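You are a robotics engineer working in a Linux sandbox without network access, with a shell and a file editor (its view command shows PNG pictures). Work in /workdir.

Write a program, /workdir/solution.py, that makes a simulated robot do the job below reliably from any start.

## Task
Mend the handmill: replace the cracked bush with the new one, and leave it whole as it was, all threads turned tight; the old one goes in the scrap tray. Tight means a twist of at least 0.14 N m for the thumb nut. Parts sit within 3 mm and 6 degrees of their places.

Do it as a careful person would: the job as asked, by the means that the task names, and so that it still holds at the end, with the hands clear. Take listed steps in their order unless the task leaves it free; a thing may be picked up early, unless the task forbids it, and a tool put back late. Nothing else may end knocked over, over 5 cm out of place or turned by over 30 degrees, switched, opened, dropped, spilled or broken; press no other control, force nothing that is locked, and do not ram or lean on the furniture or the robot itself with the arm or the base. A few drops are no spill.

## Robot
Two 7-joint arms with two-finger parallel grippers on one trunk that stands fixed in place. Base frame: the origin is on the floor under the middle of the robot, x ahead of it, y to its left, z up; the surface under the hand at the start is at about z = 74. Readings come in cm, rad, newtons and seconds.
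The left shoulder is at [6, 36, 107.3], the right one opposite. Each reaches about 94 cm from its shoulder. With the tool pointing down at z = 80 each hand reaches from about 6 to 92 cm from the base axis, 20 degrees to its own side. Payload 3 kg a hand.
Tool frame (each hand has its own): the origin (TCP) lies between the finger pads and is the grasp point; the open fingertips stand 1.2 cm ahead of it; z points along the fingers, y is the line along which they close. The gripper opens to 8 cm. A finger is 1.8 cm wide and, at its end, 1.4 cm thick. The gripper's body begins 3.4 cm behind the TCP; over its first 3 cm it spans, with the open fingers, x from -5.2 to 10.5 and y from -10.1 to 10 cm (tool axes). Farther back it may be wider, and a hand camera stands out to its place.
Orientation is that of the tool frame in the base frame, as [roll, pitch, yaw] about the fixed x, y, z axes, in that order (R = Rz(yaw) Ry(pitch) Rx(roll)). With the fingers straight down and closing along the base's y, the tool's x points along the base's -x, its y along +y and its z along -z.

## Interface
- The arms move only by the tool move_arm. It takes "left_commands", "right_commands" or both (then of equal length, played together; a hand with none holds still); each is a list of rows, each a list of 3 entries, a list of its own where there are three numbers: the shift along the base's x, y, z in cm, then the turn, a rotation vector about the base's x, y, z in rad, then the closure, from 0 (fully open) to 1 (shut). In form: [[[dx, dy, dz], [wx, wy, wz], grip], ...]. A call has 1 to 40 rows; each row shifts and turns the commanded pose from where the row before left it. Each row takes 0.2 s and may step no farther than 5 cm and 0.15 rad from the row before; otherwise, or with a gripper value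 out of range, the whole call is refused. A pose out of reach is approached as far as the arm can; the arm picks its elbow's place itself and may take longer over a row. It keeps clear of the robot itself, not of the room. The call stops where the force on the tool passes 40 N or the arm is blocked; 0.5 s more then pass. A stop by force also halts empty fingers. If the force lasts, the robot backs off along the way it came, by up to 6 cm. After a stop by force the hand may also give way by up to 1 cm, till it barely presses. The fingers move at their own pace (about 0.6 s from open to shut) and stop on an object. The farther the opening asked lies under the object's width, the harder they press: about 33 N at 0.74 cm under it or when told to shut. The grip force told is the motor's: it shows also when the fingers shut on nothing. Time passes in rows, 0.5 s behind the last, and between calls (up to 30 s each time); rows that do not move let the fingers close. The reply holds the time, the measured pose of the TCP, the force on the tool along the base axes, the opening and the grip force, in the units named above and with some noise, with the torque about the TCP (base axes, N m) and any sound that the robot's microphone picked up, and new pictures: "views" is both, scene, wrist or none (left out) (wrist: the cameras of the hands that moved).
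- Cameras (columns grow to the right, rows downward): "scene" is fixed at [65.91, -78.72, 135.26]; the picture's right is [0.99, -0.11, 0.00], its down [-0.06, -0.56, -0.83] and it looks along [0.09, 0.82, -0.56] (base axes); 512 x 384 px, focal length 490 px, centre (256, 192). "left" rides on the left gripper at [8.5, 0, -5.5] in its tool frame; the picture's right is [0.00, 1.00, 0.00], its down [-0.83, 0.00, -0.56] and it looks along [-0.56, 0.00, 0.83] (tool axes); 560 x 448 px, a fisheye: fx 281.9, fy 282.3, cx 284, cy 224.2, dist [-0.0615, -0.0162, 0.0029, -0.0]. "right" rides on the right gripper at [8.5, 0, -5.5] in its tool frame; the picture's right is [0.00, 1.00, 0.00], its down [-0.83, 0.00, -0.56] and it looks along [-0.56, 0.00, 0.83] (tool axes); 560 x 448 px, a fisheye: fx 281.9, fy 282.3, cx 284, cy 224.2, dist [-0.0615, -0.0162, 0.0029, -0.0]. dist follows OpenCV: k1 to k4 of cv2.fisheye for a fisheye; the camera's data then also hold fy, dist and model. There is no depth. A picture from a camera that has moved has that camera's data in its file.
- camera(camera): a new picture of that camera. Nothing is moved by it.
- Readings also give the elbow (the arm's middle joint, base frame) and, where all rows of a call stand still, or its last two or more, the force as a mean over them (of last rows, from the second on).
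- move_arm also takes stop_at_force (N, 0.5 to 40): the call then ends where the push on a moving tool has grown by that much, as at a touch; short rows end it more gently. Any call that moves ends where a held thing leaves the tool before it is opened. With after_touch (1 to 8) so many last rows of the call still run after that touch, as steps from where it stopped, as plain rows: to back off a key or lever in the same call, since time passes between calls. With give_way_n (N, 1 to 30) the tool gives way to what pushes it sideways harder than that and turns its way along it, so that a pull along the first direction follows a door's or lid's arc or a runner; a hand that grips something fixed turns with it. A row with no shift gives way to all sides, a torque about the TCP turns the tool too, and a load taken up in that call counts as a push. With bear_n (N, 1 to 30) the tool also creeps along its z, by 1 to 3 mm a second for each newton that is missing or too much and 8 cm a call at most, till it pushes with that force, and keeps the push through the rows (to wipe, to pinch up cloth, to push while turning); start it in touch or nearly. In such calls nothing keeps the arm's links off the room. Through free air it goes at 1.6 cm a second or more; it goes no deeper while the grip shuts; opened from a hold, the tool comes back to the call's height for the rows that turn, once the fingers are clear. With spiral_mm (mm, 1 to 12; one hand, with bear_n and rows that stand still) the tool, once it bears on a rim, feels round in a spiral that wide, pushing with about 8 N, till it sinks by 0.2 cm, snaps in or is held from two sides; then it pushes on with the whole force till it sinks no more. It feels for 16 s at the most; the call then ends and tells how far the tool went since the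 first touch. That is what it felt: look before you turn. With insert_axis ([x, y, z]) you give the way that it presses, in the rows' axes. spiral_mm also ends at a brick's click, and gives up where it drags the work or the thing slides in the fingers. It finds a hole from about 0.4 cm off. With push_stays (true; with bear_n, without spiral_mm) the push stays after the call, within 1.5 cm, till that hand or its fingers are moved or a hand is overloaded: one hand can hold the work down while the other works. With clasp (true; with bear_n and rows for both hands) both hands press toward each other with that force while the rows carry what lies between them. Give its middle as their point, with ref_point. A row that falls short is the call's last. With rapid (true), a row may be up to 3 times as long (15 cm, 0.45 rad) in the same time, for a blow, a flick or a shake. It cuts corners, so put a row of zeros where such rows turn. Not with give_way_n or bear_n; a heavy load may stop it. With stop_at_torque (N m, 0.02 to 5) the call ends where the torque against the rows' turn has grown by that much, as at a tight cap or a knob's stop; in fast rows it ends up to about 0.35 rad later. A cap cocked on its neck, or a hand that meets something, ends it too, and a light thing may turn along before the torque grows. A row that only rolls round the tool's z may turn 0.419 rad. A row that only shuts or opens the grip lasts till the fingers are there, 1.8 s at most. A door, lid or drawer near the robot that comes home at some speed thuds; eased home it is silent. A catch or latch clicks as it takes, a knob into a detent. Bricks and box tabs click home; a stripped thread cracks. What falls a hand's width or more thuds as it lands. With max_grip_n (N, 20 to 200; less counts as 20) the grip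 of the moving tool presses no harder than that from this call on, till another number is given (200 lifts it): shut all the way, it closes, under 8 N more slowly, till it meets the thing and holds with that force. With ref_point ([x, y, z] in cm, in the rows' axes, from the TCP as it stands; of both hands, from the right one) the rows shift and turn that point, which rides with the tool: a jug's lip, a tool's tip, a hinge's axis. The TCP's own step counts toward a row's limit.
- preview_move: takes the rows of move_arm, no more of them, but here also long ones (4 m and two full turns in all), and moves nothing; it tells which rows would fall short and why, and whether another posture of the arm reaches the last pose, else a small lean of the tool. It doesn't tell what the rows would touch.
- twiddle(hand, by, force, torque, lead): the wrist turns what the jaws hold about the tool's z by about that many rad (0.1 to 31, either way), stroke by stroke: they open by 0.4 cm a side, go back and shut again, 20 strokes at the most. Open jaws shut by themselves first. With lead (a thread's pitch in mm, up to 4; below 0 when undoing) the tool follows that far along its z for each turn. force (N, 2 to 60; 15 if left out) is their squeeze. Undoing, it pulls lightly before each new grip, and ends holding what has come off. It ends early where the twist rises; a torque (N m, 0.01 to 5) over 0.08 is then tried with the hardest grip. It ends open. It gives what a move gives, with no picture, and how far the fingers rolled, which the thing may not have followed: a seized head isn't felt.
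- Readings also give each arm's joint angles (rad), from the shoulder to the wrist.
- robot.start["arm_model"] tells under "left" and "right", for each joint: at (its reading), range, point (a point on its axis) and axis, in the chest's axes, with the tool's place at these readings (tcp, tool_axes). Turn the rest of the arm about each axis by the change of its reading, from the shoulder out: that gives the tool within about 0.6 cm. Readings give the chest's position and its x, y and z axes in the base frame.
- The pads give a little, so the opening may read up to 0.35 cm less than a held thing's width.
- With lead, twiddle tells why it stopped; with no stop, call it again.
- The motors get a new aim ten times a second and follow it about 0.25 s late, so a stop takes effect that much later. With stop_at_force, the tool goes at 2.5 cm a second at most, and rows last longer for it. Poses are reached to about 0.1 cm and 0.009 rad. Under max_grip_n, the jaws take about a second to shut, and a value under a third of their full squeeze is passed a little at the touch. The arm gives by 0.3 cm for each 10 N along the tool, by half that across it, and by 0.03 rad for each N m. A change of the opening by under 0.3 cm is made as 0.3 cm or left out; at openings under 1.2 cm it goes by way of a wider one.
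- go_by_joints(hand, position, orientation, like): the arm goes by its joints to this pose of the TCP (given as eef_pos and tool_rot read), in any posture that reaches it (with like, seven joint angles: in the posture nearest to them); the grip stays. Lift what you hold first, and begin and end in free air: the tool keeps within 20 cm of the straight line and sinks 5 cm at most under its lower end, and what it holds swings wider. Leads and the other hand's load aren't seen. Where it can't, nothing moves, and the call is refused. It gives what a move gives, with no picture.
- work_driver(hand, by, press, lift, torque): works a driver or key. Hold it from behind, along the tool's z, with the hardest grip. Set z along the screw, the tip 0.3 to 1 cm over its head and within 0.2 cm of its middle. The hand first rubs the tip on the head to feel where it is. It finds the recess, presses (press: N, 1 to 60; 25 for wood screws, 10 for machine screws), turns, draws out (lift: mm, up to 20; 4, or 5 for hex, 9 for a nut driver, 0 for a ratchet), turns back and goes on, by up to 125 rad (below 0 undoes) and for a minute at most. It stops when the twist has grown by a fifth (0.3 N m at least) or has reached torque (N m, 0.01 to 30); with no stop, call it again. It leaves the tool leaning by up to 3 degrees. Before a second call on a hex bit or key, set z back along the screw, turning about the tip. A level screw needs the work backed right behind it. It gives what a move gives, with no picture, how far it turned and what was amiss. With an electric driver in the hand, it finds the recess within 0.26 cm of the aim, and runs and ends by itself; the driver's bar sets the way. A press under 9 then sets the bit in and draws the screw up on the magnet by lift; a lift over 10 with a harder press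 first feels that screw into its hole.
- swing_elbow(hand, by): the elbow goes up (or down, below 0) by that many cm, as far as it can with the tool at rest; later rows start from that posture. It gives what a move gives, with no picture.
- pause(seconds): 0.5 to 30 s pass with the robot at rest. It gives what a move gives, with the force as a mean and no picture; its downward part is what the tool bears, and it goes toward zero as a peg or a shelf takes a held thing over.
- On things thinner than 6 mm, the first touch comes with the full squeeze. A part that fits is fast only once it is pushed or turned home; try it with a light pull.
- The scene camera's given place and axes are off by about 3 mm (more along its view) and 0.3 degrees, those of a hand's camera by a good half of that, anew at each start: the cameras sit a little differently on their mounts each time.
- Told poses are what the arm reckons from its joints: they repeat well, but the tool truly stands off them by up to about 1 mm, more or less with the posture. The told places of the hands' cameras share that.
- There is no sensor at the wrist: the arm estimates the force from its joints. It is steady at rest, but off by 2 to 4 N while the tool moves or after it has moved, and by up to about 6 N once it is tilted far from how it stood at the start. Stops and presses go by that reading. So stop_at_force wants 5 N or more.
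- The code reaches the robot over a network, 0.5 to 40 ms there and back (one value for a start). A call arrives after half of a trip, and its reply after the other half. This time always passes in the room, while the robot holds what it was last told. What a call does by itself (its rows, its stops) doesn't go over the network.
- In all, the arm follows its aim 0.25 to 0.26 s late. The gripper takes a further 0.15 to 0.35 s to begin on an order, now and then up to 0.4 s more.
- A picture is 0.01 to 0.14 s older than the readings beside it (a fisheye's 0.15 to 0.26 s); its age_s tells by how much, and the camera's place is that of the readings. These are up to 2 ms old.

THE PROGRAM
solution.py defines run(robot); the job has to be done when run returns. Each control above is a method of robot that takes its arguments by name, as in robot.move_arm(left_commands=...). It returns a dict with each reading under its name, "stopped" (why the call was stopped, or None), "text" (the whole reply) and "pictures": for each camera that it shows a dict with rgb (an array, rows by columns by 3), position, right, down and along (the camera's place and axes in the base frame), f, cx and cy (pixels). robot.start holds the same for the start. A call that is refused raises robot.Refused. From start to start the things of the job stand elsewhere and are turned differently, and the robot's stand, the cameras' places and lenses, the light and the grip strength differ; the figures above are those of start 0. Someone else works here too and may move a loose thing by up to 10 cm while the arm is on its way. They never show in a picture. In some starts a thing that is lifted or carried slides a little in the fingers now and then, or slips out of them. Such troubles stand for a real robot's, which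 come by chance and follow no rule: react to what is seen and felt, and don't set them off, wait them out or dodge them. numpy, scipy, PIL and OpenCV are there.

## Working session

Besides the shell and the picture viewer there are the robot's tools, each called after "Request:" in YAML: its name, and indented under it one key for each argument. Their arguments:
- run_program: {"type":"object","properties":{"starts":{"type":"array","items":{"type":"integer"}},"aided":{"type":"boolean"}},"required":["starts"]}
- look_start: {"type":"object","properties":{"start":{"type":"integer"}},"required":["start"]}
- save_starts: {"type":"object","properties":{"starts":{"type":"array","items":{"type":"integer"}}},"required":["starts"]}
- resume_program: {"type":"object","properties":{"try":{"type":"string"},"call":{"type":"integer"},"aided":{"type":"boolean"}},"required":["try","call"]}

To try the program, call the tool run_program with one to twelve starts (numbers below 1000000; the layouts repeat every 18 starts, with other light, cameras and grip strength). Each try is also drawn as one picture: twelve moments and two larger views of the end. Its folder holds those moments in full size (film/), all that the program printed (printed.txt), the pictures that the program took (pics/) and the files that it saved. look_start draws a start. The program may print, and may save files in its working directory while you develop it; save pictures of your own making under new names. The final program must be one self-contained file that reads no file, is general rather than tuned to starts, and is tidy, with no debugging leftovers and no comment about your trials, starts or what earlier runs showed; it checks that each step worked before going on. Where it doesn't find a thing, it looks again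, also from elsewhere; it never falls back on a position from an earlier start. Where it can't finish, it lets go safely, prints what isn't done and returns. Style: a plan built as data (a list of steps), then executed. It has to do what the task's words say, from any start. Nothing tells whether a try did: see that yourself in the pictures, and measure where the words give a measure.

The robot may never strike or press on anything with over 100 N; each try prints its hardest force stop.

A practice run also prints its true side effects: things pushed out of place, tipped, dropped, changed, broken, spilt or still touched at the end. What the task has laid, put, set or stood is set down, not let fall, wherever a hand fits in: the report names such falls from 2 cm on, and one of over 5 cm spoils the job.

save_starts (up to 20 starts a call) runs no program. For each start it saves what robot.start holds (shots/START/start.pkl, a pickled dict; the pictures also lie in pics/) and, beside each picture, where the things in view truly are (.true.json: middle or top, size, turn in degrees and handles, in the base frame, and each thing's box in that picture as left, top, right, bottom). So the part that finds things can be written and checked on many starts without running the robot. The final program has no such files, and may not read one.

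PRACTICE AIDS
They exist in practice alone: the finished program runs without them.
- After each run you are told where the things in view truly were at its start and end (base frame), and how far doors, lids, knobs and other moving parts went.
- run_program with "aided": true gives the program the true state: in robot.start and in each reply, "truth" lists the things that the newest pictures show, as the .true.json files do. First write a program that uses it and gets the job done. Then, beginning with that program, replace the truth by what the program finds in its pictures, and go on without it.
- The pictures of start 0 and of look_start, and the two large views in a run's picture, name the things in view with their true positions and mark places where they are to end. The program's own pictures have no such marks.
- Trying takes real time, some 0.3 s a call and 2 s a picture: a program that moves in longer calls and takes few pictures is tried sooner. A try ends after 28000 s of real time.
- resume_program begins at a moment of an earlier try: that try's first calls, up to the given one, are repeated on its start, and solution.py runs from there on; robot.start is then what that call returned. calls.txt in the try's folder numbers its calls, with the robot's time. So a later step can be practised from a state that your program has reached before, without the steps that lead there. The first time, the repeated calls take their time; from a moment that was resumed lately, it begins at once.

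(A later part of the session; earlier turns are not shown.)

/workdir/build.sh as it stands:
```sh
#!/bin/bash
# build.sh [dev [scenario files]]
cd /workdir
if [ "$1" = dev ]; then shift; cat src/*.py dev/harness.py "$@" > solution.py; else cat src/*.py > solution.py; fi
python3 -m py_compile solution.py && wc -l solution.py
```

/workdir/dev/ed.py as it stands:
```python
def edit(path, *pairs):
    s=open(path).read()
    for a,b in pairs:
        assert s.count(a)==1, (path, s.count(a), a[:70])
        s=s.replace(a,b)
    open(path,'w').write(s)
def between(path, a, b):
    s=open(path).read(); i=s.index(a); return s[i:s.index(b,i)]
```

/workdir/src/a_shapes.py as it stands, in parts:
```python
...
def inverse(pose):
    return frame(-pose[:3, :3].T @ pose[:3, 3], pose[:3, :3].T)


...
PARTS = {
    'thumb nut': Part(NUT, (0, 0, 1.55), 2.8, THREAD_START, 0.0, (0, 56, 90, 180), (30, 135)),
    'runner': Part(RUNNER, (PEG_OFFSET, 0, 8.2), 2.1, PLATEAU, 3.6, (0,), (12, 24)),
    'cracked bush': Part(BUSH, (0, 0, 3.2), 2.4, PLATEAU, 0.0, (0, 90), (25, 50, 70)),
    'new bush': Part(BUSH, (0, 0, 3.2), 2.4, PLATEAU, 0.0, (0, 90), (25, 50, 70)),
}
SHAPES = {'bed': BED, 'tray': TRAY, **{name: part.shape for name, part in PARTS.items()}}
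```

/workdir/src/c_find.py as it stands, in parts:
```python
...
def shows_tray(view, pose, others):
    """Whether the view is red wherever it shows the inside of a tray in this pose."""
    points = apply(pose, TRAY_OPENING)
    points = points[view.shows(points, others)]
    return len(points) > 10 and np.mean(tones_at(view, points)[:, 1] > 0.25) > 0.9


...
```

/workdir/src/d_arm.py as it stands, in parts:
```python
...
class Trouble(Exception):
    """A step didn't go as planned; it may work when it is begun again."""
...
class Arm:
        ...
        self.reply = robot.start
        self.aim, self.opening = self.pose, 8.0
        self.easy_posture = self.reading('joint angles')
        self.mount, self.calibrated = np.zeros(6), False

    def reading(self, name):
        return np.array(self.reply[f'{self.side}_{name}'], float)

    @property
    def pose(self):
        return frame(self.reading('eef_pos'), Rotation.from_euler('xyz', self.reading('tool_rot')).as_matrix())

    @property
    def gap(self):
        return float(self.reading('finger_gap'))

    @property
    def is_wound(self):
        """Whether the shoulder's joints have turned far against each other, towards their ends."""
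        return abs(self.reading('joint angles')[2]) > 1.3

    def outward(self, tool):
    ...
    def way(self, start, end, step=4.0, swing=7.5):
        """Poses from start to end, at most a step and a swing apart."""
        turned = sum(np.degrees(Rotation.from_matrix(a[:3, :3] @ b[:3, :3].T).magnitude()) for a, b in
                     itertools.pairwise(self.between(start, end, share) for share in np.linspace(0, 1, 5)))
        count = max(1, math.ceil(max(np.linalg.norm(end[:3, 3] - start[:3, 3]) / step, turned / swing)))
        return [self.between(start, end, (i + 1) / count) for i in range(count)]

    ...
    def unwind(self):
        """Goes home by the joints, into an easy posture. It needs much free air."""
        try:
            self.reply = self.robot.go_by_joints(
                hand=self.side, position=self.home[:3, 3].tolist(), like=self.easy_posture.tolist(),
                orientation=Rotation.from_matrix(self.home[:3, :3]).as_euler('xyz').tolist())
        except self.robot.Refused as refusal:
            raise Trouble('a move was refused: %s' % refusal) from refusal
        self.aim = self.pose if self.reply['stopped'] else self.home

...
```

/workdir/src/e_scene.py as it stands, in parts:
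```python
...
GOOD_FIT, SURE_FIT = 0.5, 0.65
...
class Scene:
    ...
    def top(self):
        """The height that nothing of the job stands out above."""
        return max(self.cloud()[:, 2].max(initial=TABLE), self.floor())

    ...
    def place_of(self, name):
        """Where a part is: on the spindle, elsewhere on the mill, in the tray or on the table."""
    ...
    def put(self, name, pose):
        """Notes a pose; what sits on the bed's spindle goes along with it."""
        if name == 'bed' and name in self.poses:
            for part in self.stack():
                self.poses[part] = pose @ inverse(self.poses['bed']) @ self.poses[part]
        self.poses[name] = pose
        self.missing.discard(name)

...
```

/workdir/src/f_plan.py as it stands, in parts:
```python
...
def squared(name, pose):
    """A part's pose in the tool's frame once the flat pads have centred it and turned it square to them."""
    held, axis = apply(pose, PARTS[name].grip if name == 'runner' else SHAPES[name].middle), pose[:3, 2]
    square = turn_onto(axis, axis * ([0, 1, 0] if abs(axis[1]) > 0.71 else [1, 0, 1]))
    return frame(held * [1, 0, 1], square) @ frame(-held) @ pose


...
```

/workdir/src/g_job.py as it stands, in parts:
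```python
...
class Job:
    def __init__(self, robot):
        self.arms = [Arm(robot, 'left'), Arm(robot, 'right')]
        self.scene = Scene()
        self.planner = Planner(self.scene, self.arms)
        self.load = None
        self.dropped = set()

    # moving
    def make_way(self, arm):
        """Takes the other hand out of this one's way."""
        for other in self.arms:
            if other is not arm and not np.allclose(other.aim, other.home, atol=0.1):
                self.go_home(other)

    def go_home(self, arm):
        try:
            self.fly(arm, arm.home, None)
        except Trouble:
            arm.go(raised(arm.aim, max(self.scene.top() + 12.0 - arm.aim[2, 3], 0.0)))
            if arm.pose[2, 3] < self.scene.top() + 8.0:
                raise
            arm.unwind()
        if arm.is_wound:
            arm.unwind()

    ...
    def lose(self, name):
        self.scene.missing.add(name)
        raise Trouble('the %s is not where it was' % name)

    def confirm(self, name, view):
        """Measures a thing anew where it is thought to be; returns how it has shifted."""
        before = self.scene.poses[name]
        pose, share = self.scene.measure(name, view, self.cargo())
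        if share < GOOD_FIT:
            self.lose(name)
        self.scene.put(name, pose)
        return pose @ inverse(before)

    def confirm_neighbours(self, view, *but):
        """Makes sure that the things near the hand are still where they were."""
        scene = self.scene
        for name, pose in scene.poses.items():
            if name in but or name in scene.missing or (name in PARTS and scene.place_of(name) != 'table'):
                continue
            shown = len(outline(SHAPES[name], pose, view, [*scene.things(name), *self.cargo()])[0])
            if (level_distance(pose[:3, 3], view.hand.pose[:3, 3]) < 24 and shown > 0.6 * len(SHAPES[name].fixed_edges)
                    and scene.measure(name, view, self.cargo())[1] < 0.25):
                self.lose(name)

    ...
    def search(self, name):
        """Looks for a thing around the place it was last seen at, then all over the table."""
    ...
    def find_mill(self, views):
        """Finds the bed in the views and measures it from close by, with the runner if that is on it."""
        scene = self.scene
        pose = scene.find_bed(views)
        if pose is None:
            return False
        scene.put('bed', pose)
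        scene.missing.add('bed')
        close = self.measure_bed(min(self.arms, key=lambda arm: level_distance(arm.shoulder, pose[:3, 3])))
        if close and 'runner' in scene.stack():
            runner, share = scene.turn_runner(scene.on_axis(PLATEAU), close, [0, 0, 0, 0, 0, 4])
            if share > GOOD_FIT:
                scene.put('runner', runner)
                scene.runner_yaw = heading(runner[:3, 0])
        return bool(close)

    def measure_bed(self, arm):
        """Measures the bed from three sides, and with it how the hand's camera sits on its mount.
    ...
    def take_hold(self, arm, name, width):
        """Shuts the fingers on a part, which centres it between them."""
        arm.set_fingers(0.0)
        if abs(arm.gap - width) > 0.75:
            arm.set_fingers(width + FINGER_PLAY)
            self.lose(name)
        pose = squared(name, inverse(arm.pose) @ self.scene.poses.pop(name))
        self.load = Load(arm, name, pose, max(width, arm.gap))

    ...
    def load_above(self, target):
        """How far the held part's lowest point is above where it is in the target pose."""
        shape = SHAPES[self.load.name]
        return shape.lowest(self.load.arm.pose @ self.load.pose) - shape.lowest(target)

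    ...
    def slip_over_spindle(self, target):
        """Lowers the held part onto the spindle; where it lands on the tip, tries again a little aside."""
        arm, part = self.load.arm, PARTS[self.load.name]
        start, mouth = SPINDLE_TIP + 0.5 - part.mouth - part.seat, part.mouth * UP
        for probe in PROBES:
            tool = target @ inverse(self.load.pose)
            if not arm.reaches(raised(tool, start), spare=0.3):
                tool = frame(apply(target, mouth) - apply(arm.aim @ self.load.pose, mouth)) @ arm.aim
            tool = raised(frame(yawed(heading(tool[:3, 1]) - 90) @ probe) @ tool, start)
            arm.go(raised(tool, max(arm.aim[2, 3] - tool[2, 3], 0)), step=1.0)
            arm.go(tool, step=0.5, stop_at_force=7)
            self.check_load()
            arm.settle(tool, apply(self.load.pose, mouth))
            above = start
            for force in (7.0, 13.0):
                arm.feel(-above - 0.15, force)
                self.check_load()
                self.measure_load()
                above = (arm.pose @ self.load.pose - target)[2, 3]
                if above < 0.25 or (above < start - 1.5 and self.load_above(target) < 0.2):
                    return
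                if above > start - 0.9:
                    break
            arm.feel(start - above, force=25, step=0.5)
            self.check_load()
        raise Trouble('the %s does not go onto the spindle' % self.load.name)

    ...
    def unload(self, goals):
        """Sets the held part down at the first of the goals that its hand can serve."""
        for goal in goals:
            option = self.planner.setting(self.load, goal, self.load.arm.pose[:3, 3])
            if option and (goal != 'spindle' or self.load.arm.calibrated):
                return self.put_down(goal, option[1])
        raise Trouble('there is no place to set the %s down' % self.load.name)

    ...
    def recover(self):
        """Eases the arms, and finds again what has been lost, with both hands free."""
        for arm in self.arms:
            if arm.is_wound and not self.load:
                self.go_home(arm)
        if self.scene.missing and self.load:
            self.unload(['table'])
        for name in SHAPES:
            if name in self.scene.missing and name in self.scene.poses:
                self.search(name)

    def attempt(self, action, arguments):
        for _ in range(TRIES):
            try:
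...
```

```bash
cd /workdir && sed -n '/#129 choose/,/put the thumb nut back/p' runs/016_start123/log.txt | cut -c1-190; echo; grep -v ' mv ' runs/016_start111/log.txt | sed -n '/put the runner back/,$p' | cut -c1-170 | head -90
```

```text
 407.6 #129 choose ('right', '[56.28 -7.32 82.2 ] yaw 35 slant 24 cost 29') (2.1s)
 407.6 #129 route right to [56.28 -7.32 88.7 ] yaw 35 slant 24 top 88.7 q [0.29 1.06 0.01] 
 412.5 #130      mv r 11  [56.24, -7.32, 88.73] F [-0.6, -0.6, -0.5] Tz 0.12 gap 3.77  
 413.7 #131      mv r 1  [56.24, -7.33, 88.73] F [-0.5, -0.7, -0.2] Tz 0.13 gap 3.48  
 414.6 #132      mv r 2 {'views': 'wrist'} [56.24, -7.33, 88.73] F [-0.5, -0.9, -0.4] Tz 0.12 gap 3.48  
 414.6 #132 measure runner q0.83  
 415.4 #133      mv r 1  [56.24, -7.33, 88.73] F [-0.7, -0.7, -0.5] Tz 0.12 gap 3.48  
 416.3 #134      mv r 2  [56.21, -7.38, 86.72] F [1.9, -0.2, 0.7] Tz 0.01 gap 3.48  
 418.8 #135      mv r 10 {'stop_at_force': 10} [56.21, -7.35, 82.2] F [1.5, 0.5, 1.2] Tz 0.23 gap 3.48  
 419.9 #136      mv r 1  [56.21, -7.36, 82.19] F [1.4, 0.1, 1.3] Tz 0.22 gap 2.04  
 419.9 #136 put_down runner spindle [ 82.78 -12.36  79.  ] lean 0
 419.9 #136 route right to [ 86.56 -10.47  95.29] yaw 147 slant 24 top 95.3 q [0.45 0.67 0.09] 
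 425.4 #137      mv r 20  [86.55, -10.44, 95.3] F [1.3, 2.5, -7.5] Tz -0.1 gap 2.04  
 426.3 #138      mv r 2 {'views': 'wrist'} [86.55, -10.45, 95.29] F [0.6, 2.8, -8.1] Tz -0.06 gap 2.04  
 426.3 #138 measure_load runner q0.63 inhand [-5.27  3.51  6.43]  
 426.3 #138 measure bed q0.66  
 427.2 #139      mv r 1  [86.71, -10.56, 95.27] F [1.3, 0.2, -4.9] Tz 0.05 gap 2.04  
 429.9 #140      mv r 11 {'stop_at_force': 7} [86.7, -10.48, 90.0] F [1.1, 1.4, -7.0] Tz -0.07 gap 2.04  
 433.4 #141      mv r 13 {'stop_at_force': 7.0} [86.67, -10.48, 87.29] F [1.7, 0.8, -4.4] Tz 0.02 gap 2.04 stopped in row 13 (right hand): the force on the tool changed by as much as was ask
 434.3 #142      mv r 2 {'views': 'wrist'} [86.67, -10.47, 87.29] F [1.3, 0.9, -4.6] Tz 0.03 gap 2.04  
 434.3 #142 measure_load runner q0.69 inhand [-5.25  3.48  6.48]  
 435.4 #143      mv r 2 {'stop_at_force': 13.0} [86.67, -10.52, 87.27] F [4.5, 0.5, 1.0] Tz 0.06 gap 2.04  
 436.3 #144      mv r 2 {'views': 'wrist'} [86.67, -10.52, 87.27] F [4.4, 0.6, 1.2] Tz 0.04 gap 2.04  
 436.3 #144 measure_load runner q0.69 inhand [-5.25  3.47  6.5 ]  
 438.2 #145      mv r 6 {'stop_at_force': 25} [86.66, -10.48, 89.55] F [0.8, 1.5, -8.5] Tz -0.05 gap 2.04  
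 438.9 #146      mv r 1  [86.81, -10.63, 89.94] F [2.0, 1.1, -6.9] Tz -0.13 gap 2.04  
 439.6 #147      mv r 1 {'stop_at_force': 7} [86.81, -10.6, 89.98] F [2.0, 1.6, -6.7] Tz -0.17 gap 2.04  
 441.6 #148      mv r 13 {'stop_at_force': 7.0} [86.85, -10.51, 88.51] F [0.0, 3.3, -6.2] Tz -0.16 gap 2.04 stopped in row 8 (right hand): the force on the tool changed by as much as was ask
 442.5 #149      mv r 2 {'views': 'wrist'} [86.85, -10.51, 88.52] F [0.4, 3.5, -6.7] Tz -0.17 gap 2.04  
 442.5 #149 measure_load runner q0.68 inhand [-5.23  3.4   6.52]  
 444.6 #150      mv r 7 {'stop_at_force': 13.0} [86.82, -10.55, 87.23] F [2.0, 2.4, 0.6] Tz -0.06 gap 2.04  
 445.5 #151      mv r 2 {'views': 'wrist'} [86.81, -10.55, 87.23] F [2.6, 2.1, 1.5] Tz -0.04 gap 2.04  
 445.5 #151 measure_load runner q0.70 inhand [-5.21  3.38  6.5 ]  
 447.4 #152      mv r 6 {'stop_at_force': 25} [86.79, -10.55, 89.64] F [0.0, 3.5, -7.7] Tz 0.02 gap 2.04  
 448.1 #153      mv r 1  [86.54, -10.55, 90.14] F [1.1, 1.2, -7.6] Tz -0.01 gap 2.04  
 448.8 #154      mv r 1 {'stop_at_force': 7} [86.53, -10.53, 90.14] F [0.9, 1.2, -7.6] Tz -0.01 gap 2.04  
 449.5 #155      mv r 1  [86.6, -10.44, 90.07] F [2.3, 1.1, -7.7] Tz 0.03 gap 2.04  
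 451.5 #156      mv r 13 {'stop_at_force': 7.0} [86.61, -10.42, 88.58] F [1.9, 1.2, -7.8] Tz -0.07 gap 2.04 stopped in row 8 (right hand): the force on the tool changed by as much as was ask
 452.4 #157      mv r 2 {'views': 'wrist'} [86.56, -10.43, 88.62] F [2.1, 1.5, -8.8] Tz -0.01 gap 2.04  
 452.4 #157 measure_load runner q0.67 inhand [-5.15  3.35  6.61]  
 454.5 #158      mv r 7 {'stop_at_force': 13.0} [86.59, -10.48, 87.31] F [3.3, 2.7, -0.6] Tz 0.02 gap 2.04  
 455.4 #159      mv r 2 {'views': 'wrist'} [86.59, -10.48, 87.31] F [3.5, 2.8, -0.5] Tz 0.01 gap 2.04  
 455.4 #159 measure_load runner q0.70 inhand [-5.12  3.37  6.61]  
 457.3 #160      mv r 6 {'stop_at_force': 25} [86.56, -10.44, 89.65] F [1.2, 3.0, -6.6] Tz -0.08 gap 2.04  
 458.0 #161      mv r 1  [86.61, -10.39, 90.16] F [1.7, 1.5, -8.1] Tz -0.07 gap 2.04  
 458.7 #162      mv r 1 {'stop_at_force': 7} [86.62, -10.4, 90.14] F [1.8, 1.6, -8.1] Tz -0.09 gap 2.04  
 459.4 #163      mv r 1  [86.65, -10.34, 90.11] F [1.1, -0.2, -8.3] Tz -0.02 gap 2.04  
 462.5 #164      mv r 13 {'stop_at_force': 7.0} [86.68, -10.35, 87.35] F [2.4, 1.4, -5.8] Tz -0.01 gap 2.04 stopped in row 13 (right hand): the force on the tool changed by as much as was as
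 463.4 #165      mv r 2 {'views': 'wrist'} [86.59, -10.39, 87.36] F [2.3, 1.8, -5.6] Tz 0.02 gap 2.04  
 463.4 #165 measure_load runner q0.71 inhand [-5.09  3.34  6.6 ]  
 464.6 #166      mv r 3 {'stop_at_force': 13.0} [86.61, -10.39, 87.31] F [4.2, 0.2, 0.3] Tz 0.0 gap 2.04  
 465.5 #167      mv r 2 {'views': 'wrist'} [86.62, -10.4, 87.3] F [4.5, 0.1, 0.0] Tz -0.02 gap 2.04  
 465.5 #167 measure_load runner q0.71 inhand [-5.09  3.34  6.61]  
 467.2 #168      mv r 6 {'stop_at_force': 25} [86.66, -10.31, 89.58] F [0.4, 2.8, -8.2] Tz -0.23 gap 2.04  
 468.1 #169      mv r 1  [86.45, -10.63, 90.07] F [0.9, 0.5, -7.6] Tz -0.06 gap 2.04  
 468.8 #170      mv r 1 {'stop_at_force': 7} [86.43, -10.61, 90.08] F [0.6, 0.6, -6.9] Tz -0.07 gap 2.04  
 470.2 #171      mv r 13 {'stop_at_force': 7.0} [86.49, -10.56, 89.87] F [-0.1, 1.4, -7.9] Tz 0.06 gap 2.04 stopped in row 4 (right hand): the force on the tool changed by as much as was ask
 471.1 #172      mv r 2 {'views': 'wrist'} [86.45, -10.58, 89.88] F [-0.7, 2.0, -6.1] Tz 0.01 gap 2.04  
 471.1 #172 measure_load runner q0.66 inhand [-5.05  3.34  6.6 ]  
 472.1 #173      mv r 1 {'stop_at_force': 25} [86.45, -10.61, 90.04] F [-0.7, -0.1, -6.3] Tz 0.17 gap 2.04  
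 472.8 #174      mv r 1  [86.79, -10.47, 90.03] F [1.2, 2.5, -7.4] Tz -0.01 gap 2.04  
 473.5 #175      mv r 1 {'stop_at_force': 7} [86.79, -10.5, 90.02] F [1.2, 2.5, -7.6] Tz -0.03 gap 2.04  
 474.2 #176      mv r 1  [86.73, -10.35, 90.12] F [1.6, 1.0, -6.8] Tz -0.01 gap 2.04  
 474.9 #177      mv r 1  [86.83, -10.43, 90.11] F [1.5, -0.3, -6.3] Tz -0.08 gap 2.04  
 475.6 #178      mv r 1  [86.74, -10.43, 90.08] F [1.5, 1.2, -7.4] Tz -0.06 gap 2.04  
 478.9 #179      mv r 13 {'stop_at_force': 7.0} [86.72, -10.41, 87.34] F [0.8, 2.3, -3.6] Tz -0.08 gap 2.04 stopped in row 13 (right hand): the force on the tool changed by as much as was as
 479.8 #180      mv r 2 {'views': 'wrist'} [86.7, -10.45, 87.35] F [2.2, 3.1, -4.4] Tz -0.22 gap 2.04  
 479.8 #180 measure_load runner q0.68 inhand [-5.08  3.37  6.63]  
 481.1 #181      mv r 2 {'stop_at_force': 13.0} [86.69, -10.46, 87.25] F [3.9, 0.9, 1.7] Tz -0.11 gap 2.04  
 482.0 #182      mv r 2 {'views': 'wrist'} [86.69, -10.47, 87.24] F [4.1, 0.8, 1.9] Tz -0.13 gap 2.04  
 482.0 #182 measure_load runner q0.73 inhand [-5.13  3.38  6.63]  
 484.0 #183      mv r 1  [86.72, -10.42, 87.27] F [2.3, 0.7, -0.3] Tz 0.07 gap 3.55  
 486.2 #184      mv r 5  [86.72, -10.38, 93.36] F [2.2, 2.3, -0.7] Tz -0.18 gap 3.55  
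 487.1 #185      mv r 2 {'views': 'wrist'} [86.71, -10.39, 93.32] F [1.5, 1.7, -0.6] Tz -0.11 gap 3.55  
 487.1 #185 measure runner q0.76  
 487.1 #185 >>> put the thumb nut back and turn it tight

 319.6 #111 >>> put the runner back
 319.6 #112 choose ('right', '[57.25 14.22 82.2 ] yaw 41 slant 0 cost 0') 
 319.6 #112 route right to [57.25 14.22 88.7 ] yaw 41 slant 0 top 88.7 q [ 0.41  1.1  -0.08] 
 325.1 #115 measure runner q0.08  
 325.1 #115 >>>     the runner is not where it was
 325.1 #115 route right to [ 60.    11.05 101.  ] yaw 41 slant 0 top 101.0 q [ 0.78  0.73 -0.01] 
 330.1 #118 route right to [ 60.    11.05 101.  ] yaw -169 slant 0 top 101.0 q [ 0.73  0.59 -0.01] 
 336.6 #120 spots runner [[54.0, 3.0, 79.0], [88.0, 17.0, 79.0], [74.0, 16.0, 79.0], [77.0, 4.0, 79.0]] (1.1s)
 336.6 #120 route right to [ 54.5   3.  101.8] yaw 39 slant 0 top 101.8 q [0.43 0.61 0.39] 
 344.4 #122 route right to [ 40. -44. 108.] yaw 0 slant 0 top 108.0 q [0.62 0.27 0.06] 
 348.6 #123 route left to [ 51.91   8.36 101.02] yaw -64 slant 15 camdown top 108.0 q [ 0.02 -0.65 -0.23] 
 354.2 #126 spots runner [[56.0, 4.0, 79.0], [88.0, 17.0, 79.0], [96.0, -28.0, 79.0], [78.0, 22.0, 79.0]] (1.2s)
 354.2 #126 turn_runner q0.54  
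 354.2 #126 identify runner at [55.5  4.5 78.8] q0.54  
 354.2 #126 route left to [ 82.2   18.34 101.02] yaw -13 slant 15 camdown top 101.0 q [ 0.59 -0.05 -0.07] 
 359.8 #128 route left to [84.65 28.   98.72] yaw -73 slant 30 camdown top 101.0 q [ 0.44  0.68 -0.29] 
 363.9 #130 spots runner [[86.0, 17.0, 79.0], [90.0, 13.0, 79.0], [55.0, 4.0, 79.0], [63.0, 11.0, 79.0], [86.0, 2.0, 79.0], [81.0, 24.0, 79.0]] (1.2s)
 363.9 #130 turn_runner q0.31  
 363.9 #130 identify runner at [86.  17.  78.8] q0.31  
 363.9 #130 route left to [ 73.5  15.5 101.8] yaw -17 slant 0 top 101.8 q [-0.07  0.79  0.12] 
 369.8 #132 route left to [ 77.85  19.57 101.02] yaw -137 slant 15 camdown top 101.8 q [ 0.46  0.55 -0.21] 
 375.6 #134 spots runner [[55.0, 4.0, 79.0], [86.0, 17.0, 79.0], [90.0, 13.0, 79.0], [56.0, -34.0, 79.0], [58.0, -29.0, 79.0], [86.0, 1.0, 79.0], [74.0, -8.0, 79.0], [82.
 375.6 #134 turn_runner q0.17  
 375.6 #134 identify runner at [73.5 15.5 78.8] q0.17  
 375.6 #134 route left to [60.   11.05 98.5 ] yaw -25 slant 0 top 101.0 q [0.08 0.82 0.16] 
 382.9 #136 route left to [64.86 14.48 97.72] yaw -145 slant 15 camdown top 98.5 q [ 0.53  0.23 -0.1 ] 
 388.7 #138 spots runner [[54.0, 4.0, 79.0], [76.0, 15.0, 79.0], [80.0, 4.0, 79.0], [78.0, 23.0, 79.0]] (1.1s)
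 388.7 #138 turn_runner q0.31  
 388.7 #138 identify runner at [60.   11.05 75.5 ] q0.31  
 388.7 #138 turn_runner q0.54  
 388.7 #138 identify runner at [54.5  3.5 78.8] q0.54  
 388.7 #138 route left to [ 56.  22. 111.] yaw 0 slant 0 top 111.0 q [0.2  0.41 0.11] 
 396.9 #140 route left to [ 40.  44. 108.] yaw 0 slant 0 top 111.0 q [ 0.25 -0.11  0.02] 
 399.6 #141 route right to [ 56. -22. 111.] yaw 0 slant 0 top 111.0 q [ 0.15 -0.67 -0.34] 
 403.3 #143 spots runner [[56.0, 4.0, 79.0], [88.0, 18.0, 79.0], [78.0, 22.0, 79.0]] (1.1s)
 403.3 #143 route right to [ 40. -44. 108.] yaw 0 slant 0 top 111.0 q [ 0.39 -0.11 -0.11] 
 407.4 #144 route left to [ 78.   22.5 101.8] yaw -11 slant 0 top 108.0 q [ 0.05 -0.66 -0.25] 
 412.0 #146 route left to [74.18 33.35 98.72] yaw -71 slant 30 camdown top 101.8 q [ 0.24  0.65 -0.08] 
 416.2 #148 spots runner [[56.0, 6.0, 79.0], [86.0, 16.0, 79.0], [88.0, 12.0, 79.0], [59.0, 14.0, 79.0], [85.0, 3.0, 79.0], [80.0, 26.0, 79.0]] (1.1s)
 416.2 #148 turn_runner q0.26  
 416.2 #148 identify runner at [79.5 26.  78.8] q0.26  
 416.2 #148 route left to [ 70.  12. 106.] yaw -25 slant 0 top 106.0 q [-0.29  0.44  0.26] 
 421.6 #150 route left to [ 40.  44. 108.] yaw 0 slant 0 top 108.0 q [0.29 0.43 0.09] 
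 425.1 #151 route right to [ 70. -12. 106.] yaw 25 slant 0 top 108.0 q [ 0.16 -0.67 -0.35] 
 429.6 #153 spots runner [[54.0, 3.0, 79.0], [88.0, 18.0, 79.0], [50.0, 10.0, 79.0], [82.0, 21.0, 79.0]] (1.0s)
 429.6 #153 route right to [ 50.   10.5 101.8] yaw 47 slant 0 top 106.0 q [ 0.45  0.44 -0.12] 
 434.7 #155 route right to [ 40. -44. 108.] yaw 0 slant 0 top 108.0 q [0.78 0.33 0.04] 
 439.0 #156 route left to [ 47.03  15.66 101.02] yaw -60 slant 15 camdown top 108.0 q [-0.   -0.65 -0.21] 
 443.0 #158 spots runner [[56.0, 5.0, 79.0], [94.0, -18.0, 79.0], [77.0, 23.0, 79.0], [102.0, -27.0, 79.0]] (1.2s)
 443.0 #158 turn_runner q0.39  
 443.0 #158 identify runner at [50.  10.5 78.8] q0.39  
 443.0 #158 turn_runner q0.57  
 443.0 #158 identify runner at [55.5  5.  78.8] q0.57  
 443.0 #158 route left to [ 82.   21.  101.8] yaw -11 slant 0 top 101.8 q [ 0.58 -0.28 -0.15] 
 449.4 #160 route left to [78.29 31.88 98.72] yaw -71 slant 30 camdown top 101.8 q [ 0.33  0.88 -0.27] 
 453.5 #162 spots runner [[55.0, 6.0, 79.0], [86.0, 16.0, 79.0], [88.0, 12.0, 79.0], [86.0, 2.0, 79.0], [80.0, 26.0, 79.0], [86.0, 40.0, 79.0]] (1.2s)
 453.5 #162 turn_runner q0.28  
 453.5 #162 identify runner at [80.  25.5 78.8] q0.28  
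 453.5 #162 route left to [ 52.   8. 104.] yaw 30 slant 0 top 104.0 q [-0.11  0.55  0.09] 
 460.4 #164 route left to [ 40.  44. 108.] yaw 0 slant 0 top 108.0 q [ 0.56  0.01 -0.01] 
 463.7 #165 route right to [ 52.  -8. 104.] yaw -30 slant 0 top 108.0 q [ 0.21 -0.69 -0.4 ] 
 468.0 #167 spots runner [[54.0, 3.0, 79.0], [88.0, 17.0, 79.0], [82.0, 8.0, 79.0]] (1.1s)
 468.0 #167 route right to [ 76.37   5.48 101.02] yaw 31 slant 15 camdown top 104.0 q [0.45 0.   0.1 ] 
 473.4 #169 route right to [ 40. -44. 108.] yaw 0 slant 0 top 108.0 q [0.41 0.84 0.21] 
 478.1 #170 route left to [ 77.67  13.06 101.02] yaw -50 slant 15 camdown top 108.0 q [ 0.3  -0.72 -0.48] 
 482.9 #172 spots runner [[86.0, 16.0, 79.0], [56.0, 5.0, 79.0], [62.0, 6.0, 79.0], [81.0, 22.0, 79.0], [83.0, 4.0, 79.0], [78.0, 16.0, 79.0], [98.0, 0.0, 79.0]] (1.1s)
 482.9 #172 turn_runner q0.27  
 482.9 #172 identify runner at [81.5  8.5 78.8] q0.27  
 482.9 #172 turn_runner q0.39  
 482.9 #172 identify runner at [85.5 16.  78.8] q0.39  
 482.9 #172 route left to [ 40.  44. 108.] yaw 0 slant 0 top 108.0 q [ 0.54  0.6  -0.33] 
 489.3 #174 choose ('right', '[51.5   6.65 82.2 ] yaw 45 slant 0 cost 0') 
 489.3 #174 route right to [51.5   6.65 88.7 ] yaw 45 slant 0 top 108.0 q [-0.06 -0.64 -0.16] 
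 495.9 #177 measure thumb nut q0.88  
 495.9 #177 measure runner q0.78  
 501.3 #181 put_down runner spindle [79.93 -6.83 79.  ] lean 0
 501.3 #181 route right to [78.24 -2.98 95.3 ] yaw 23 slant 1 top 95.7 q [0.51 0.61 0.25] 
 506.2 #183 measure_load runner q0.76 inhand [-0.19 -4.18  8.32]  
 506.2 #183 measure bed q0.71  
 506.2 #183 measure tray q1.00  
 514.6 #188 measure_load runner q0.72 inhand [-0.24 -4.08  8.34]  
 518.2 #191 measure runner q0.80  
 518.2 #191 >>> put the thumb nut back and turn it tight
 518.2 #192 choose ('right', '[ 58.03 -10.97  75.55] yaw 33 slant 0 cost 0') (1.5s)
 518.2 #192 route right to [ 58.03 -10.97  92.9 ] yaw 33 slant 0 top 93.7 q [0.38 1.08 0.13] 
 524.5 #195 measure bed q0.59  
 527.0 #197 measure thumb nut q0.91  
 533.4 #202 put_down thumb nut spindle [79.92 -6.82 84.7 ] lean 0
 533.4 #202 route right to [79.9  -6.8  89.25] yaw -38 slant 0 top 92.9 q [0.3  0.65 0.13] 
 535.0 #203 >>>     the thumb nut slipped out of the fingers
```

```bash
cd /workdir && for s in 108 109 110 111 112 115 120 121 122 123 125; do grep slow_stroke runs/016_start$s/log.txt | tail -2 | cut -c1-200; done; grep -v ' mv ' runs/016_start111/log.txt | sed -n '/slipped/,$p' | cut -c1-170 | head -30; cat runs/016_start111/printed.txt | head
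```

```text
 584.6 #220 slow_stroke [2.82 2.82 2.75 2.78 2.82 2.82 2.75 2.78] [0.35 0.22 0.21 0.49 0.46 0.32 0.18 0.44] mean 0.33 force 36.9 
 596.2 #231 slow_stroke [3.58 3.58 3.58 3.58 3.58 3.58 3.58 3.58] [ 0.15  0.05 -0.05  0.03  0.06  0.02  0.16  0.1 ] mean 0.07 force 0.0 
 600.9 #249 slow_stroke [2.81 2.77 2.81 2.81 2.81 2.77 2.81 2.81] [0.07 0.26 0.27 0.04 0.04 0.27 0.44 0.14] mean 0.19 force 33.3 
 613.2 #260 slow_stroke [3.63 3.63 3.63 3.63 3.63 3.63 3.63 3.63] [-0.22 -0.21  0.   -0.05 -0.13 -0.15 -0.08  0.04] mean -0.10 force 0.0 
 503.1 #186 slow_stroke [2.81 2.77 2.77 2.81 2.81 2.77 2.77 2.81] [0.05 0.06 0.45 0.17 0.03 0.12 0.42 0.36] mean 0.21 force 31.8 
 514.8 #197 slow_stroke [3.61 3.61 3.61 3.61 3.61 3.61 3.61 3.61] [ 0.   -0.09 -0.24 -0.14 -0.04 -0.16 -0.11 -0.2 ] mean -0.12 force 0.0 
 753.8 #274 slow_stroke [2.78 2.82 2.82 2.76 2.76 2.82 2.82 2.76] [ 0.51  0.23  0.09 -0.09  0.35  0.17  0.12 -0.25] mean 0.14 force 36.8 
 765.8 #285 slow_stroke [3.56 3.56 3.56 3.56 3.56 3.56 3.56 3.56] [-0.06 -0.15 -0.06 -0.12 -0.17 -0.11 -0.1   0.1 ] mean -0.08 force 0.0 
 545.7 #191 slow_stroke [2.77 2.81 2.81 2.77 2.77 2.81 2.81 2.77] [ 0.55  0.42  0.26 -0.02  0.6   0.25  0.17  0.15] mean 0.30 force 34.2 
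 557.8 #202 slow_stroke [3.57 3.57 3.57 3.57 3.57 3.57 3.57 3.57] [0.04 0.04 0.07 0.1  0.08 0.1  0.08 0.11] mean 0.08 force 0.0 
 534.7 #192 slow_stroke [2.75 2.78 2.82 2.82 2.75 2.78 2.82 2.82] [0.15 0.41 0.36 0.14 0.19 0.61 0.4  0.33] mean 0.32 force 42.2 
 546.6 #203 slow_stroke [3.62 3.62 3.62 3.62 3.62 3.62 3.62 3.62] [ 0.03  0.15  0.07  0.15 -0.02  0.09  0.12  0.03] mean 0.08 force 0.0 
 575.1 #208 slow_stroke [2.77 2.81 2.83 2.82 2.77 2.81 2.83 2.82] [0.34 0.47 0.23 0.23 0.2  0.31 0.2  0.08] mean 0.26 force 31.2 
 586.8 #219 slow_stroke [3.61 3.61 3.61 3.61 3.61 3.61 3.61 3.61] [0.01 0.17 0.18 0.19 0.06 0.03 0.06 0.13] mean 0.10 force 0.0 
 507.7 #179 slow_stroke [2.77 2.77 2.81 2.81 2.77 2.77 2.81 2.81] [-0.12  0.36  0.41  0.19 -0.04  0.22  0.24  0.26] mean 0.19 force 45.5 
 519.1 #190 slow_stroke [3.61 3.61 3.61 3.61 3.61 3.61 3.61 3.61] [-0.04 -0.07 -0.1  -0.19 -0.07 -0.07 -0.17 -0.13] mean -0.11 force 0.1 
 548.7 #207 slow_stroke [2.78 2.82 2.82 2.75 2.78 2.82 2.82 2.75] [ 0.38  0.17  0.02 -0.04  0.31  0.17  0.01 -0.1 ] mean 0.11 force 34.7 
 560.4 #218 slow_stroke [3.55 3.55 3.55 3.55 3.55 3.55 3.55 3.55] [-0.06 -0.1  -0.09 -0.12 -0.04 -0.06  0.   -0.05] mean -0.07 force 0.1 
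 729.1 #253 slow_stroke [2.77 2.77 2.81 2.81 2.77 2.77 2.81 2.81] [-0.16  0.58  0.56  0.24 -0.07  0.57  0.48  0.31] mean 0.31 force 39.3 
 740.7 #264 slow_stroke [3.63 3.63 3.63 3.63 3.63 3.63 3.63 3.63] [-0.05  0.01  0.01  0.04  0.06  0.12 -0.08 -0.09] mean 0.00 force 0.0 
 511.7 #184 slow_stroke [2.79 2.82 2.82 2.75 2.79 2.82 2.82 2.75] [ 0.57  0.21  0.18  0.23  0.46  0.04  0.02 -0.02] mean 0.21 force 37.2 
 523.6 #195 slow_stroke [3.56 3.56 3.56 3.56 3.56 3.56 3.56 3.56] [ 0.14  0.04  0.07 -0.01 -0.01 -0.02 -0.13 -0.18] mean -0.01 force 0.0 
 535.0 #203 >>>     the thumb nut slipped out of the fingers
 535.0 #203 route right to [ 62.2 -10.2  92. ] yaw 25 slant 0 top 93.4 q [0.32 0.6  0.11] 
 539.9 #206 route right to [ 62.2 -10.2  92. ] yaw -65 slant 0 top 93.4 q [0.29 0.39 0.15] 
 544.9 #208 spots thumb nut [[58.0, -10.0, 76.0], [78.0, -14.0, 80.0], [70.0, -4.0, 76.0], [58.0, -32.0, 76.0]] (1.2s)
 544.9 #208 route right to [ 58.  -10.5  83.5] yaw 26 slant 0 top 93.4 q [ 0.49  0.39 -0.07] 
 551.5 #210 route right to [ 58.  -10.5  83.5] yaw -64 slant 0 top 93.3 q [0.32 0.46 0.13] 
 557.2 #212 spots thumb nut [[58.0, -10.0, 76.0], [71.0, -11.0, 76.0], [58.0, -30.0, 76.0], [61.0, -4.0, 76.0]] (1.2s)
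 557.2 #212 identify thumb nut at [ 58.  -10.5  75.5] q0.85  (1.1s)
 557.2 #213 choose ('right', '[ 57.97 -10.62  75.55] yaw 30 slant 0 cost 0') (1.4s)
 557.2 #213 route right to [ 57.97 -10.62  92.9 ] yaw 30 slant 0 top 93.4 q [ 0.48  0.46 -0.02] 
 567.7 #216 measure bed q0.67  
 570.2 #218 measure thumb nut q0.88  
 576.0 #222 put_down thumb nut spindle [79.92 -6.82 84.7 ] lean 0
 576.0 #222 route right to [79.96 -6.85 89.29] yaw -38 slant 0 top 92.9 q [0.33 0.64 0.11] 
 581.0 #224 measure_load thumb nut q0.76 inhand [-0.16  0.01  1.65]  
 581.0 #224 measure bed q0.74  
 585.9 #228 measure_load thumb nut q0.76 inhand [-0.17  0.01  1.65]  
 589.8 #231 measure thumb nut q0.89  
 589.8 #232 choose ('right', '[79.93 -6.78 86.25] yaw 113 slant 0') 
 589.8 #232 route right to [79.93 -6.78 92.9 ] yaw 113 slant 0 top 92.9 q [ 0.41  1.04 -0.08] 
 597.3 #235 measure bed q0.84  
 597.3 #235 measure runner q0.82  
 733.9 #262 slow_stroke [2.76 2.76 2.76 2.76 2.76 2.76 2.76 2.76] [-0.21 -0.13 -0.07 -0.2  -0.19  0.   -0.1  -0.13] mean -0.13 force 36.9 
 753.8 #274 slow_stroke [2.78 2.82 2.82 2.76 2.76 2.82 2.82 2.76] [ 0.51  0.23  0.09 -0.09  0.35  0.17  0.12 -0.25] mean 0.14 force 36.8 
 765.8 #285 slow_stroke [3.56 3.56 3.56 3.56 3.56 3.56 3.56 3.56] [-0.06 -0.15 -0.06 -0.12 -0.17 -0.11 -0.1   0.1 ] mean -0.08 force 0.0 
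 769.4 #288 measure bed q0.82  
 769.4 #288 nut_height 0.01 q0.88  
 769.4 #288 >>> take the hands away
 769.4 #288 route left to [ 40.  44. 108.] yaw 0 slant 0 top 108.0 q [ 0.32 -0.72 -0.49] 
 770.9 #289 route right to [ 40. -44. 108.] yaw 0 slant 0 top 108.0 q [0.3  1.04 0.17] 
325  the runner is not where it was
535  the thumb nut slipped out of the fingers
775 Done: the handmill is mended.
```

View /workdir/runs/016_start111/film.png

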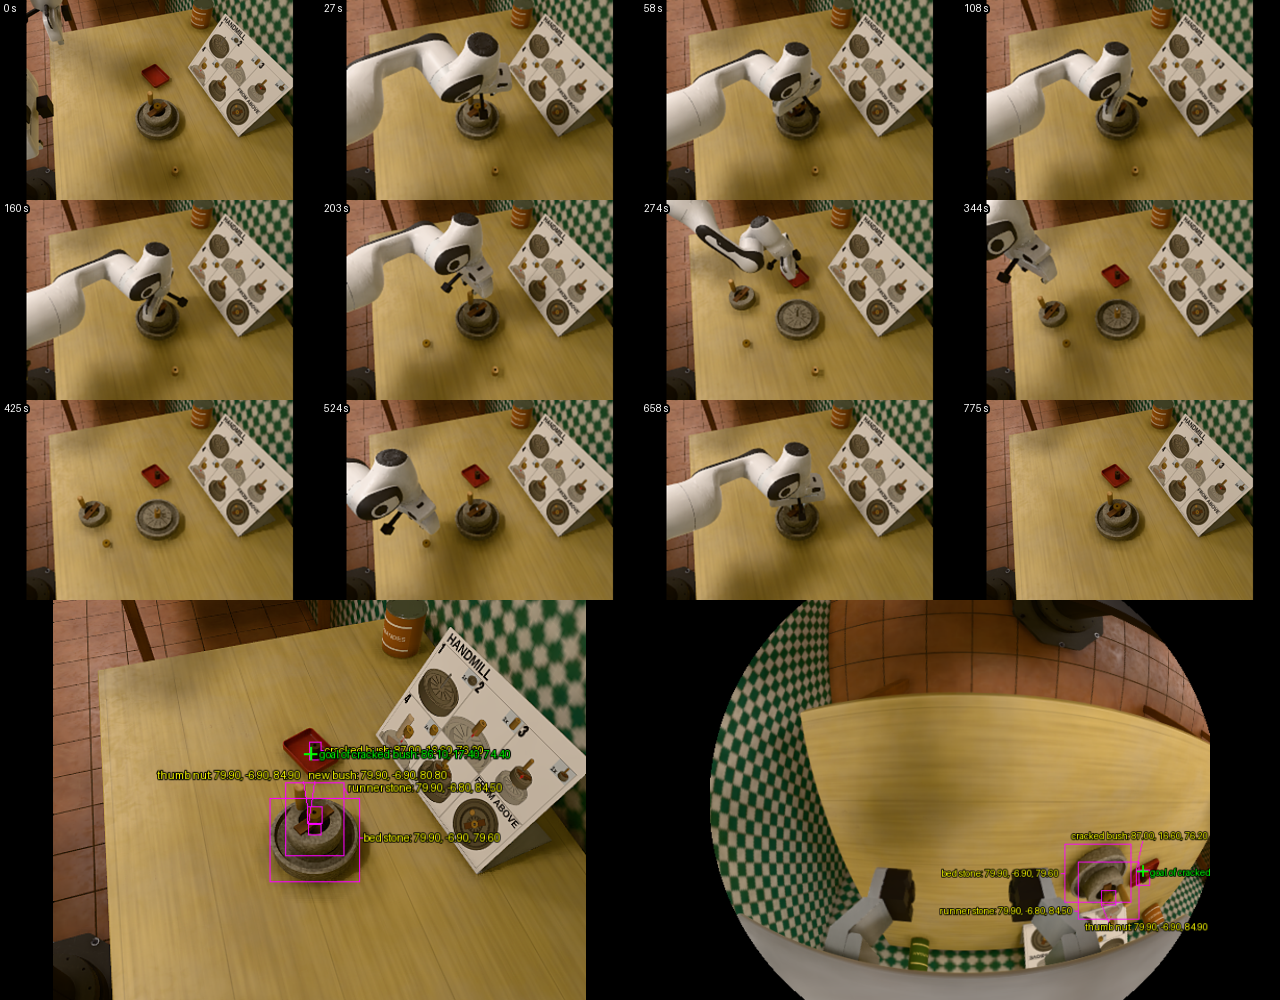

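```bash
cd /workdir && cat > tmp/e1.py <<'E'
exec(open('dev/ed.py').read())
edit('src/c_find.py',
 ('''"""Whether the view is red wherever it shows the inside of a tray in this pose."""''',
  '''"""Whether the view is red, or pink with glare, wherever it shows the inside of a tray in this pose."""'''),
 ("[:, 1] > 0.25) > 0.9", "[:, 1] > 0.13) > 0.87"))
edit('src/g_job.py',
 ("""        self.dropped = set()
""", """        self.dropped, self.unmoved = set(), set()
"""),
 ('''        """Takes the other hand out of this one's way."""
        for other in self.arms:
            if other is not arm and not np.allclose(other.aim, other.home, atol=0.1):
                self.go_home(other)
''', '''        """Takes the other hand out of this one's way, and eases this arm if it is wound up."""
        for other in self.arms:
            if other is not arm and not np.allclose(other.aim, other.home, atol=0.1):
                self.go_home(other)
        if arm.is_wound and not self.load:
            self.go_home(arm)
'''),
 ("""        if share < GOOD_FIT:
            self.lose(name)
        self.scene.put(name, pose)
        return pose @ inverse(before)
""", """        if share > GOOD_FIT:
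            self.scene.put(name, pose)
        elif name not in self.unmoved:
            self.lose(name)
        return self.scene.poses[name] @ inverse(before)
"""),
 ("""            if name in but or name in scene.missing or (name in PARTS and scene.place_of(name) != 'table'):
""", """            if name in (*but, *scene.missing, *self.unmoved) or (name in PARTS and scene.place_of(name) != 'table'):
"""),
 ("""        pose = squared(name, inverse(arm.pose) @ self.scene.poses.pop(name))
""", """        self.unmoved.discard(name)
        pose = squared(name, inverse(arm.pose) @ self.scene.poses.pop(name))
"""),
 ("self.load_above(target) < 0.2):", "self.load_above(target) < 0.6):"),
 ('''        """Eases the arms, and finds again what has been lost, with both hands free."""
        for arm in self.arms:
            if arm.is_wound and not self.load:
                self.go_home(arm)
        if self.scene.missing and self.load:
            self.unload(['table'])
        for name in SHAPES:
            if name in self.scene.missing and name in self.scene.poses:
                self.search(name)

    def attempt(self, action, arguments):
''', '''        """Finds again what has been lost, with both hands free. What was only hard to see is noted as unmoved."""
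        scene = self.scene
        if scene.missing and self.load:
            self.unload(['table'])
        for name in SHAPES:
            if name in scene.missing and name in scene.poses:
                before = scene.poses[name]
                self.unmoved.discard(name)
                self.search(name)
                if name not in self.dropped and np.linalg.norm((scene.poses[name] - before)[:3, 3]) < 0.7:
                    self.unmoved.add(name)

    def attempt(self, action, arguments):
        self.unmoved.clear()
'''))
E
python3 tmp/e1.py && ./build.sh dev && cat tmp/p3.py tmp/p4.py
```

```text
1791 solution.py
exec(open('/workdir/dev/mock.py').read())
rng=np.random.default_rng(int(sys.argv[1]))
for k in range(int(sys.argv[2])):
    s=rng.choice(S11); j=job_of(s); sc,pl=j.scene,j.planner
    min(j.arms, key=lambda arm: level_distance(arm.shoulder, sc.poses['bed'][:3, 3])).calibrated=True
    import io,contextlib
    kind=sys.argv[3]
    if kind=='bush':
        with contextlib.redirect_stdout(io.StringIO()):
            for n,g in [('thumb nut','table'),('runner','table')]: carry(j,n,g)
        sc.poses['cracked bush']=frame(apply(sc.poses['tray'],[0,0,.4])); name='new bush'; slant=90
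    else: name='thumb nut'; slant=rng.choice([56,90,180])
    while True:
        r=rng.choice([7,7,11,12,15,20]); a=rng.uniform(0,360); p=sc.poses['bed'][:3,3]+r*towards(a)
        if sc.room[cell_of(p)]>4 and all(level_distance(p,sc.poses[o][:3,3])>SHAPES[o].solids[0].half[0]+3 for o in sc.poses if o not in (name,'bed') and sc.place_of(o)=='table' or o=='tray' if o!='bed') : break
    yaw=rng.uniform(0,360) if r>9 else a+90
    p[2]=TABLE+sc.ground(p)
    sc.poses[name]=resting(SHAPES[name],turn(yaw*UP)@turn([0,slant,0]),p)
    print(s,name,'r',r,'at',p[:2].round(0),'slant',slant,'yaw %.0f'%yaw)
    try: carry(j,name,'spindle')
    except Trouble as e: print('   TROUBLE',e)
exec(open('/workdir/dev/mock.py').read())
for run,c,ln,hd in (('014_start51',[79.97,-18.29,79.48],40.5,-104),('014_start36',[73.35,-6.13,75.4],52,135)):
    j,R,e=recorded(run); sc,pl=j.scene,j.planner
    ax=turn(hd*UP)@turn([0,ln,0]); sc.put('thumb nut',frame(np.array(c)-ax@[0,0,1.05],ax))
    print(run,sc.poses['bed'][:3,3],heading(sc.poses['runner'][:3,0]))
    carry(j,'thumb nut','spindle')
    j,R,e=recorded(run); sc,pl=j.scene,j.planner; sc.put('thumb nut',frame(np.array(c)-ax@[0,0,1.05],ax))
    cloud=sc.cloud('thumb nut'); rows=[]
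    for a in j.arms:
        for g in pl.grips(a,'thumb nut'):
            if a.reaches(g.tool): rows.append((max(a.clearance(raised(g.tool,l),g.width+FINGER_PLAY,cloud) for l in (0,.3,.6,.9)),a.side,tl(g.tool),g.cost))
    print(len(rows)); [print('  ',r) for r in sorted(rows,reverse=True)[:4]]
```

```bash
cd /workdir && cat > tmp/e2.py <<'E'
exec(open('dev/ed.py').read())
edit('src/d_arm.py',
 ('''        """Goes home by the joints, into an easy posture. It needs much free air."""''',
  '''        """Goes home by the joints, into an easy posture, if it can. It needs much free air."""'''),
 ("""                orientation=Rotation.from_matrix(self.home[:3, :3]).as_euler('xyz').tolist())
        except self.robot.Refused as refusal:
            raise Trouble('a move was refused: %s' % refusal) from refusal
""", """                orientation=Rotation.from_matrix(self.home[:3, :3]).as_euler('xyz').tolist())
        except self.robot.Refused:
            return
"""),
 ("""    @property
    def is_wound(self):""", """    @property
    def is_home(self):
        return np.allclose(self.aim, self.home, atol=0.1)

    @property
    def is_wound(self):"""))
edit('src/g_job.py',
 ("not np.allclose(other.aim, other.home, atol=0.1)", "not other.is_home"),
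 ("""            if arm.pose[2, 3] < self.scene.top() + 8.0:
                raise
            arm.unwind()
""", """            if arm.pose[2, 3] > self.scene.top() + 8.0:
                arm.unwind()
            if not arm.is_home:
                raise
"""))
E
python3 tmp/e2.py && ./build.sh dev
```

```text
1796 solution.py
```

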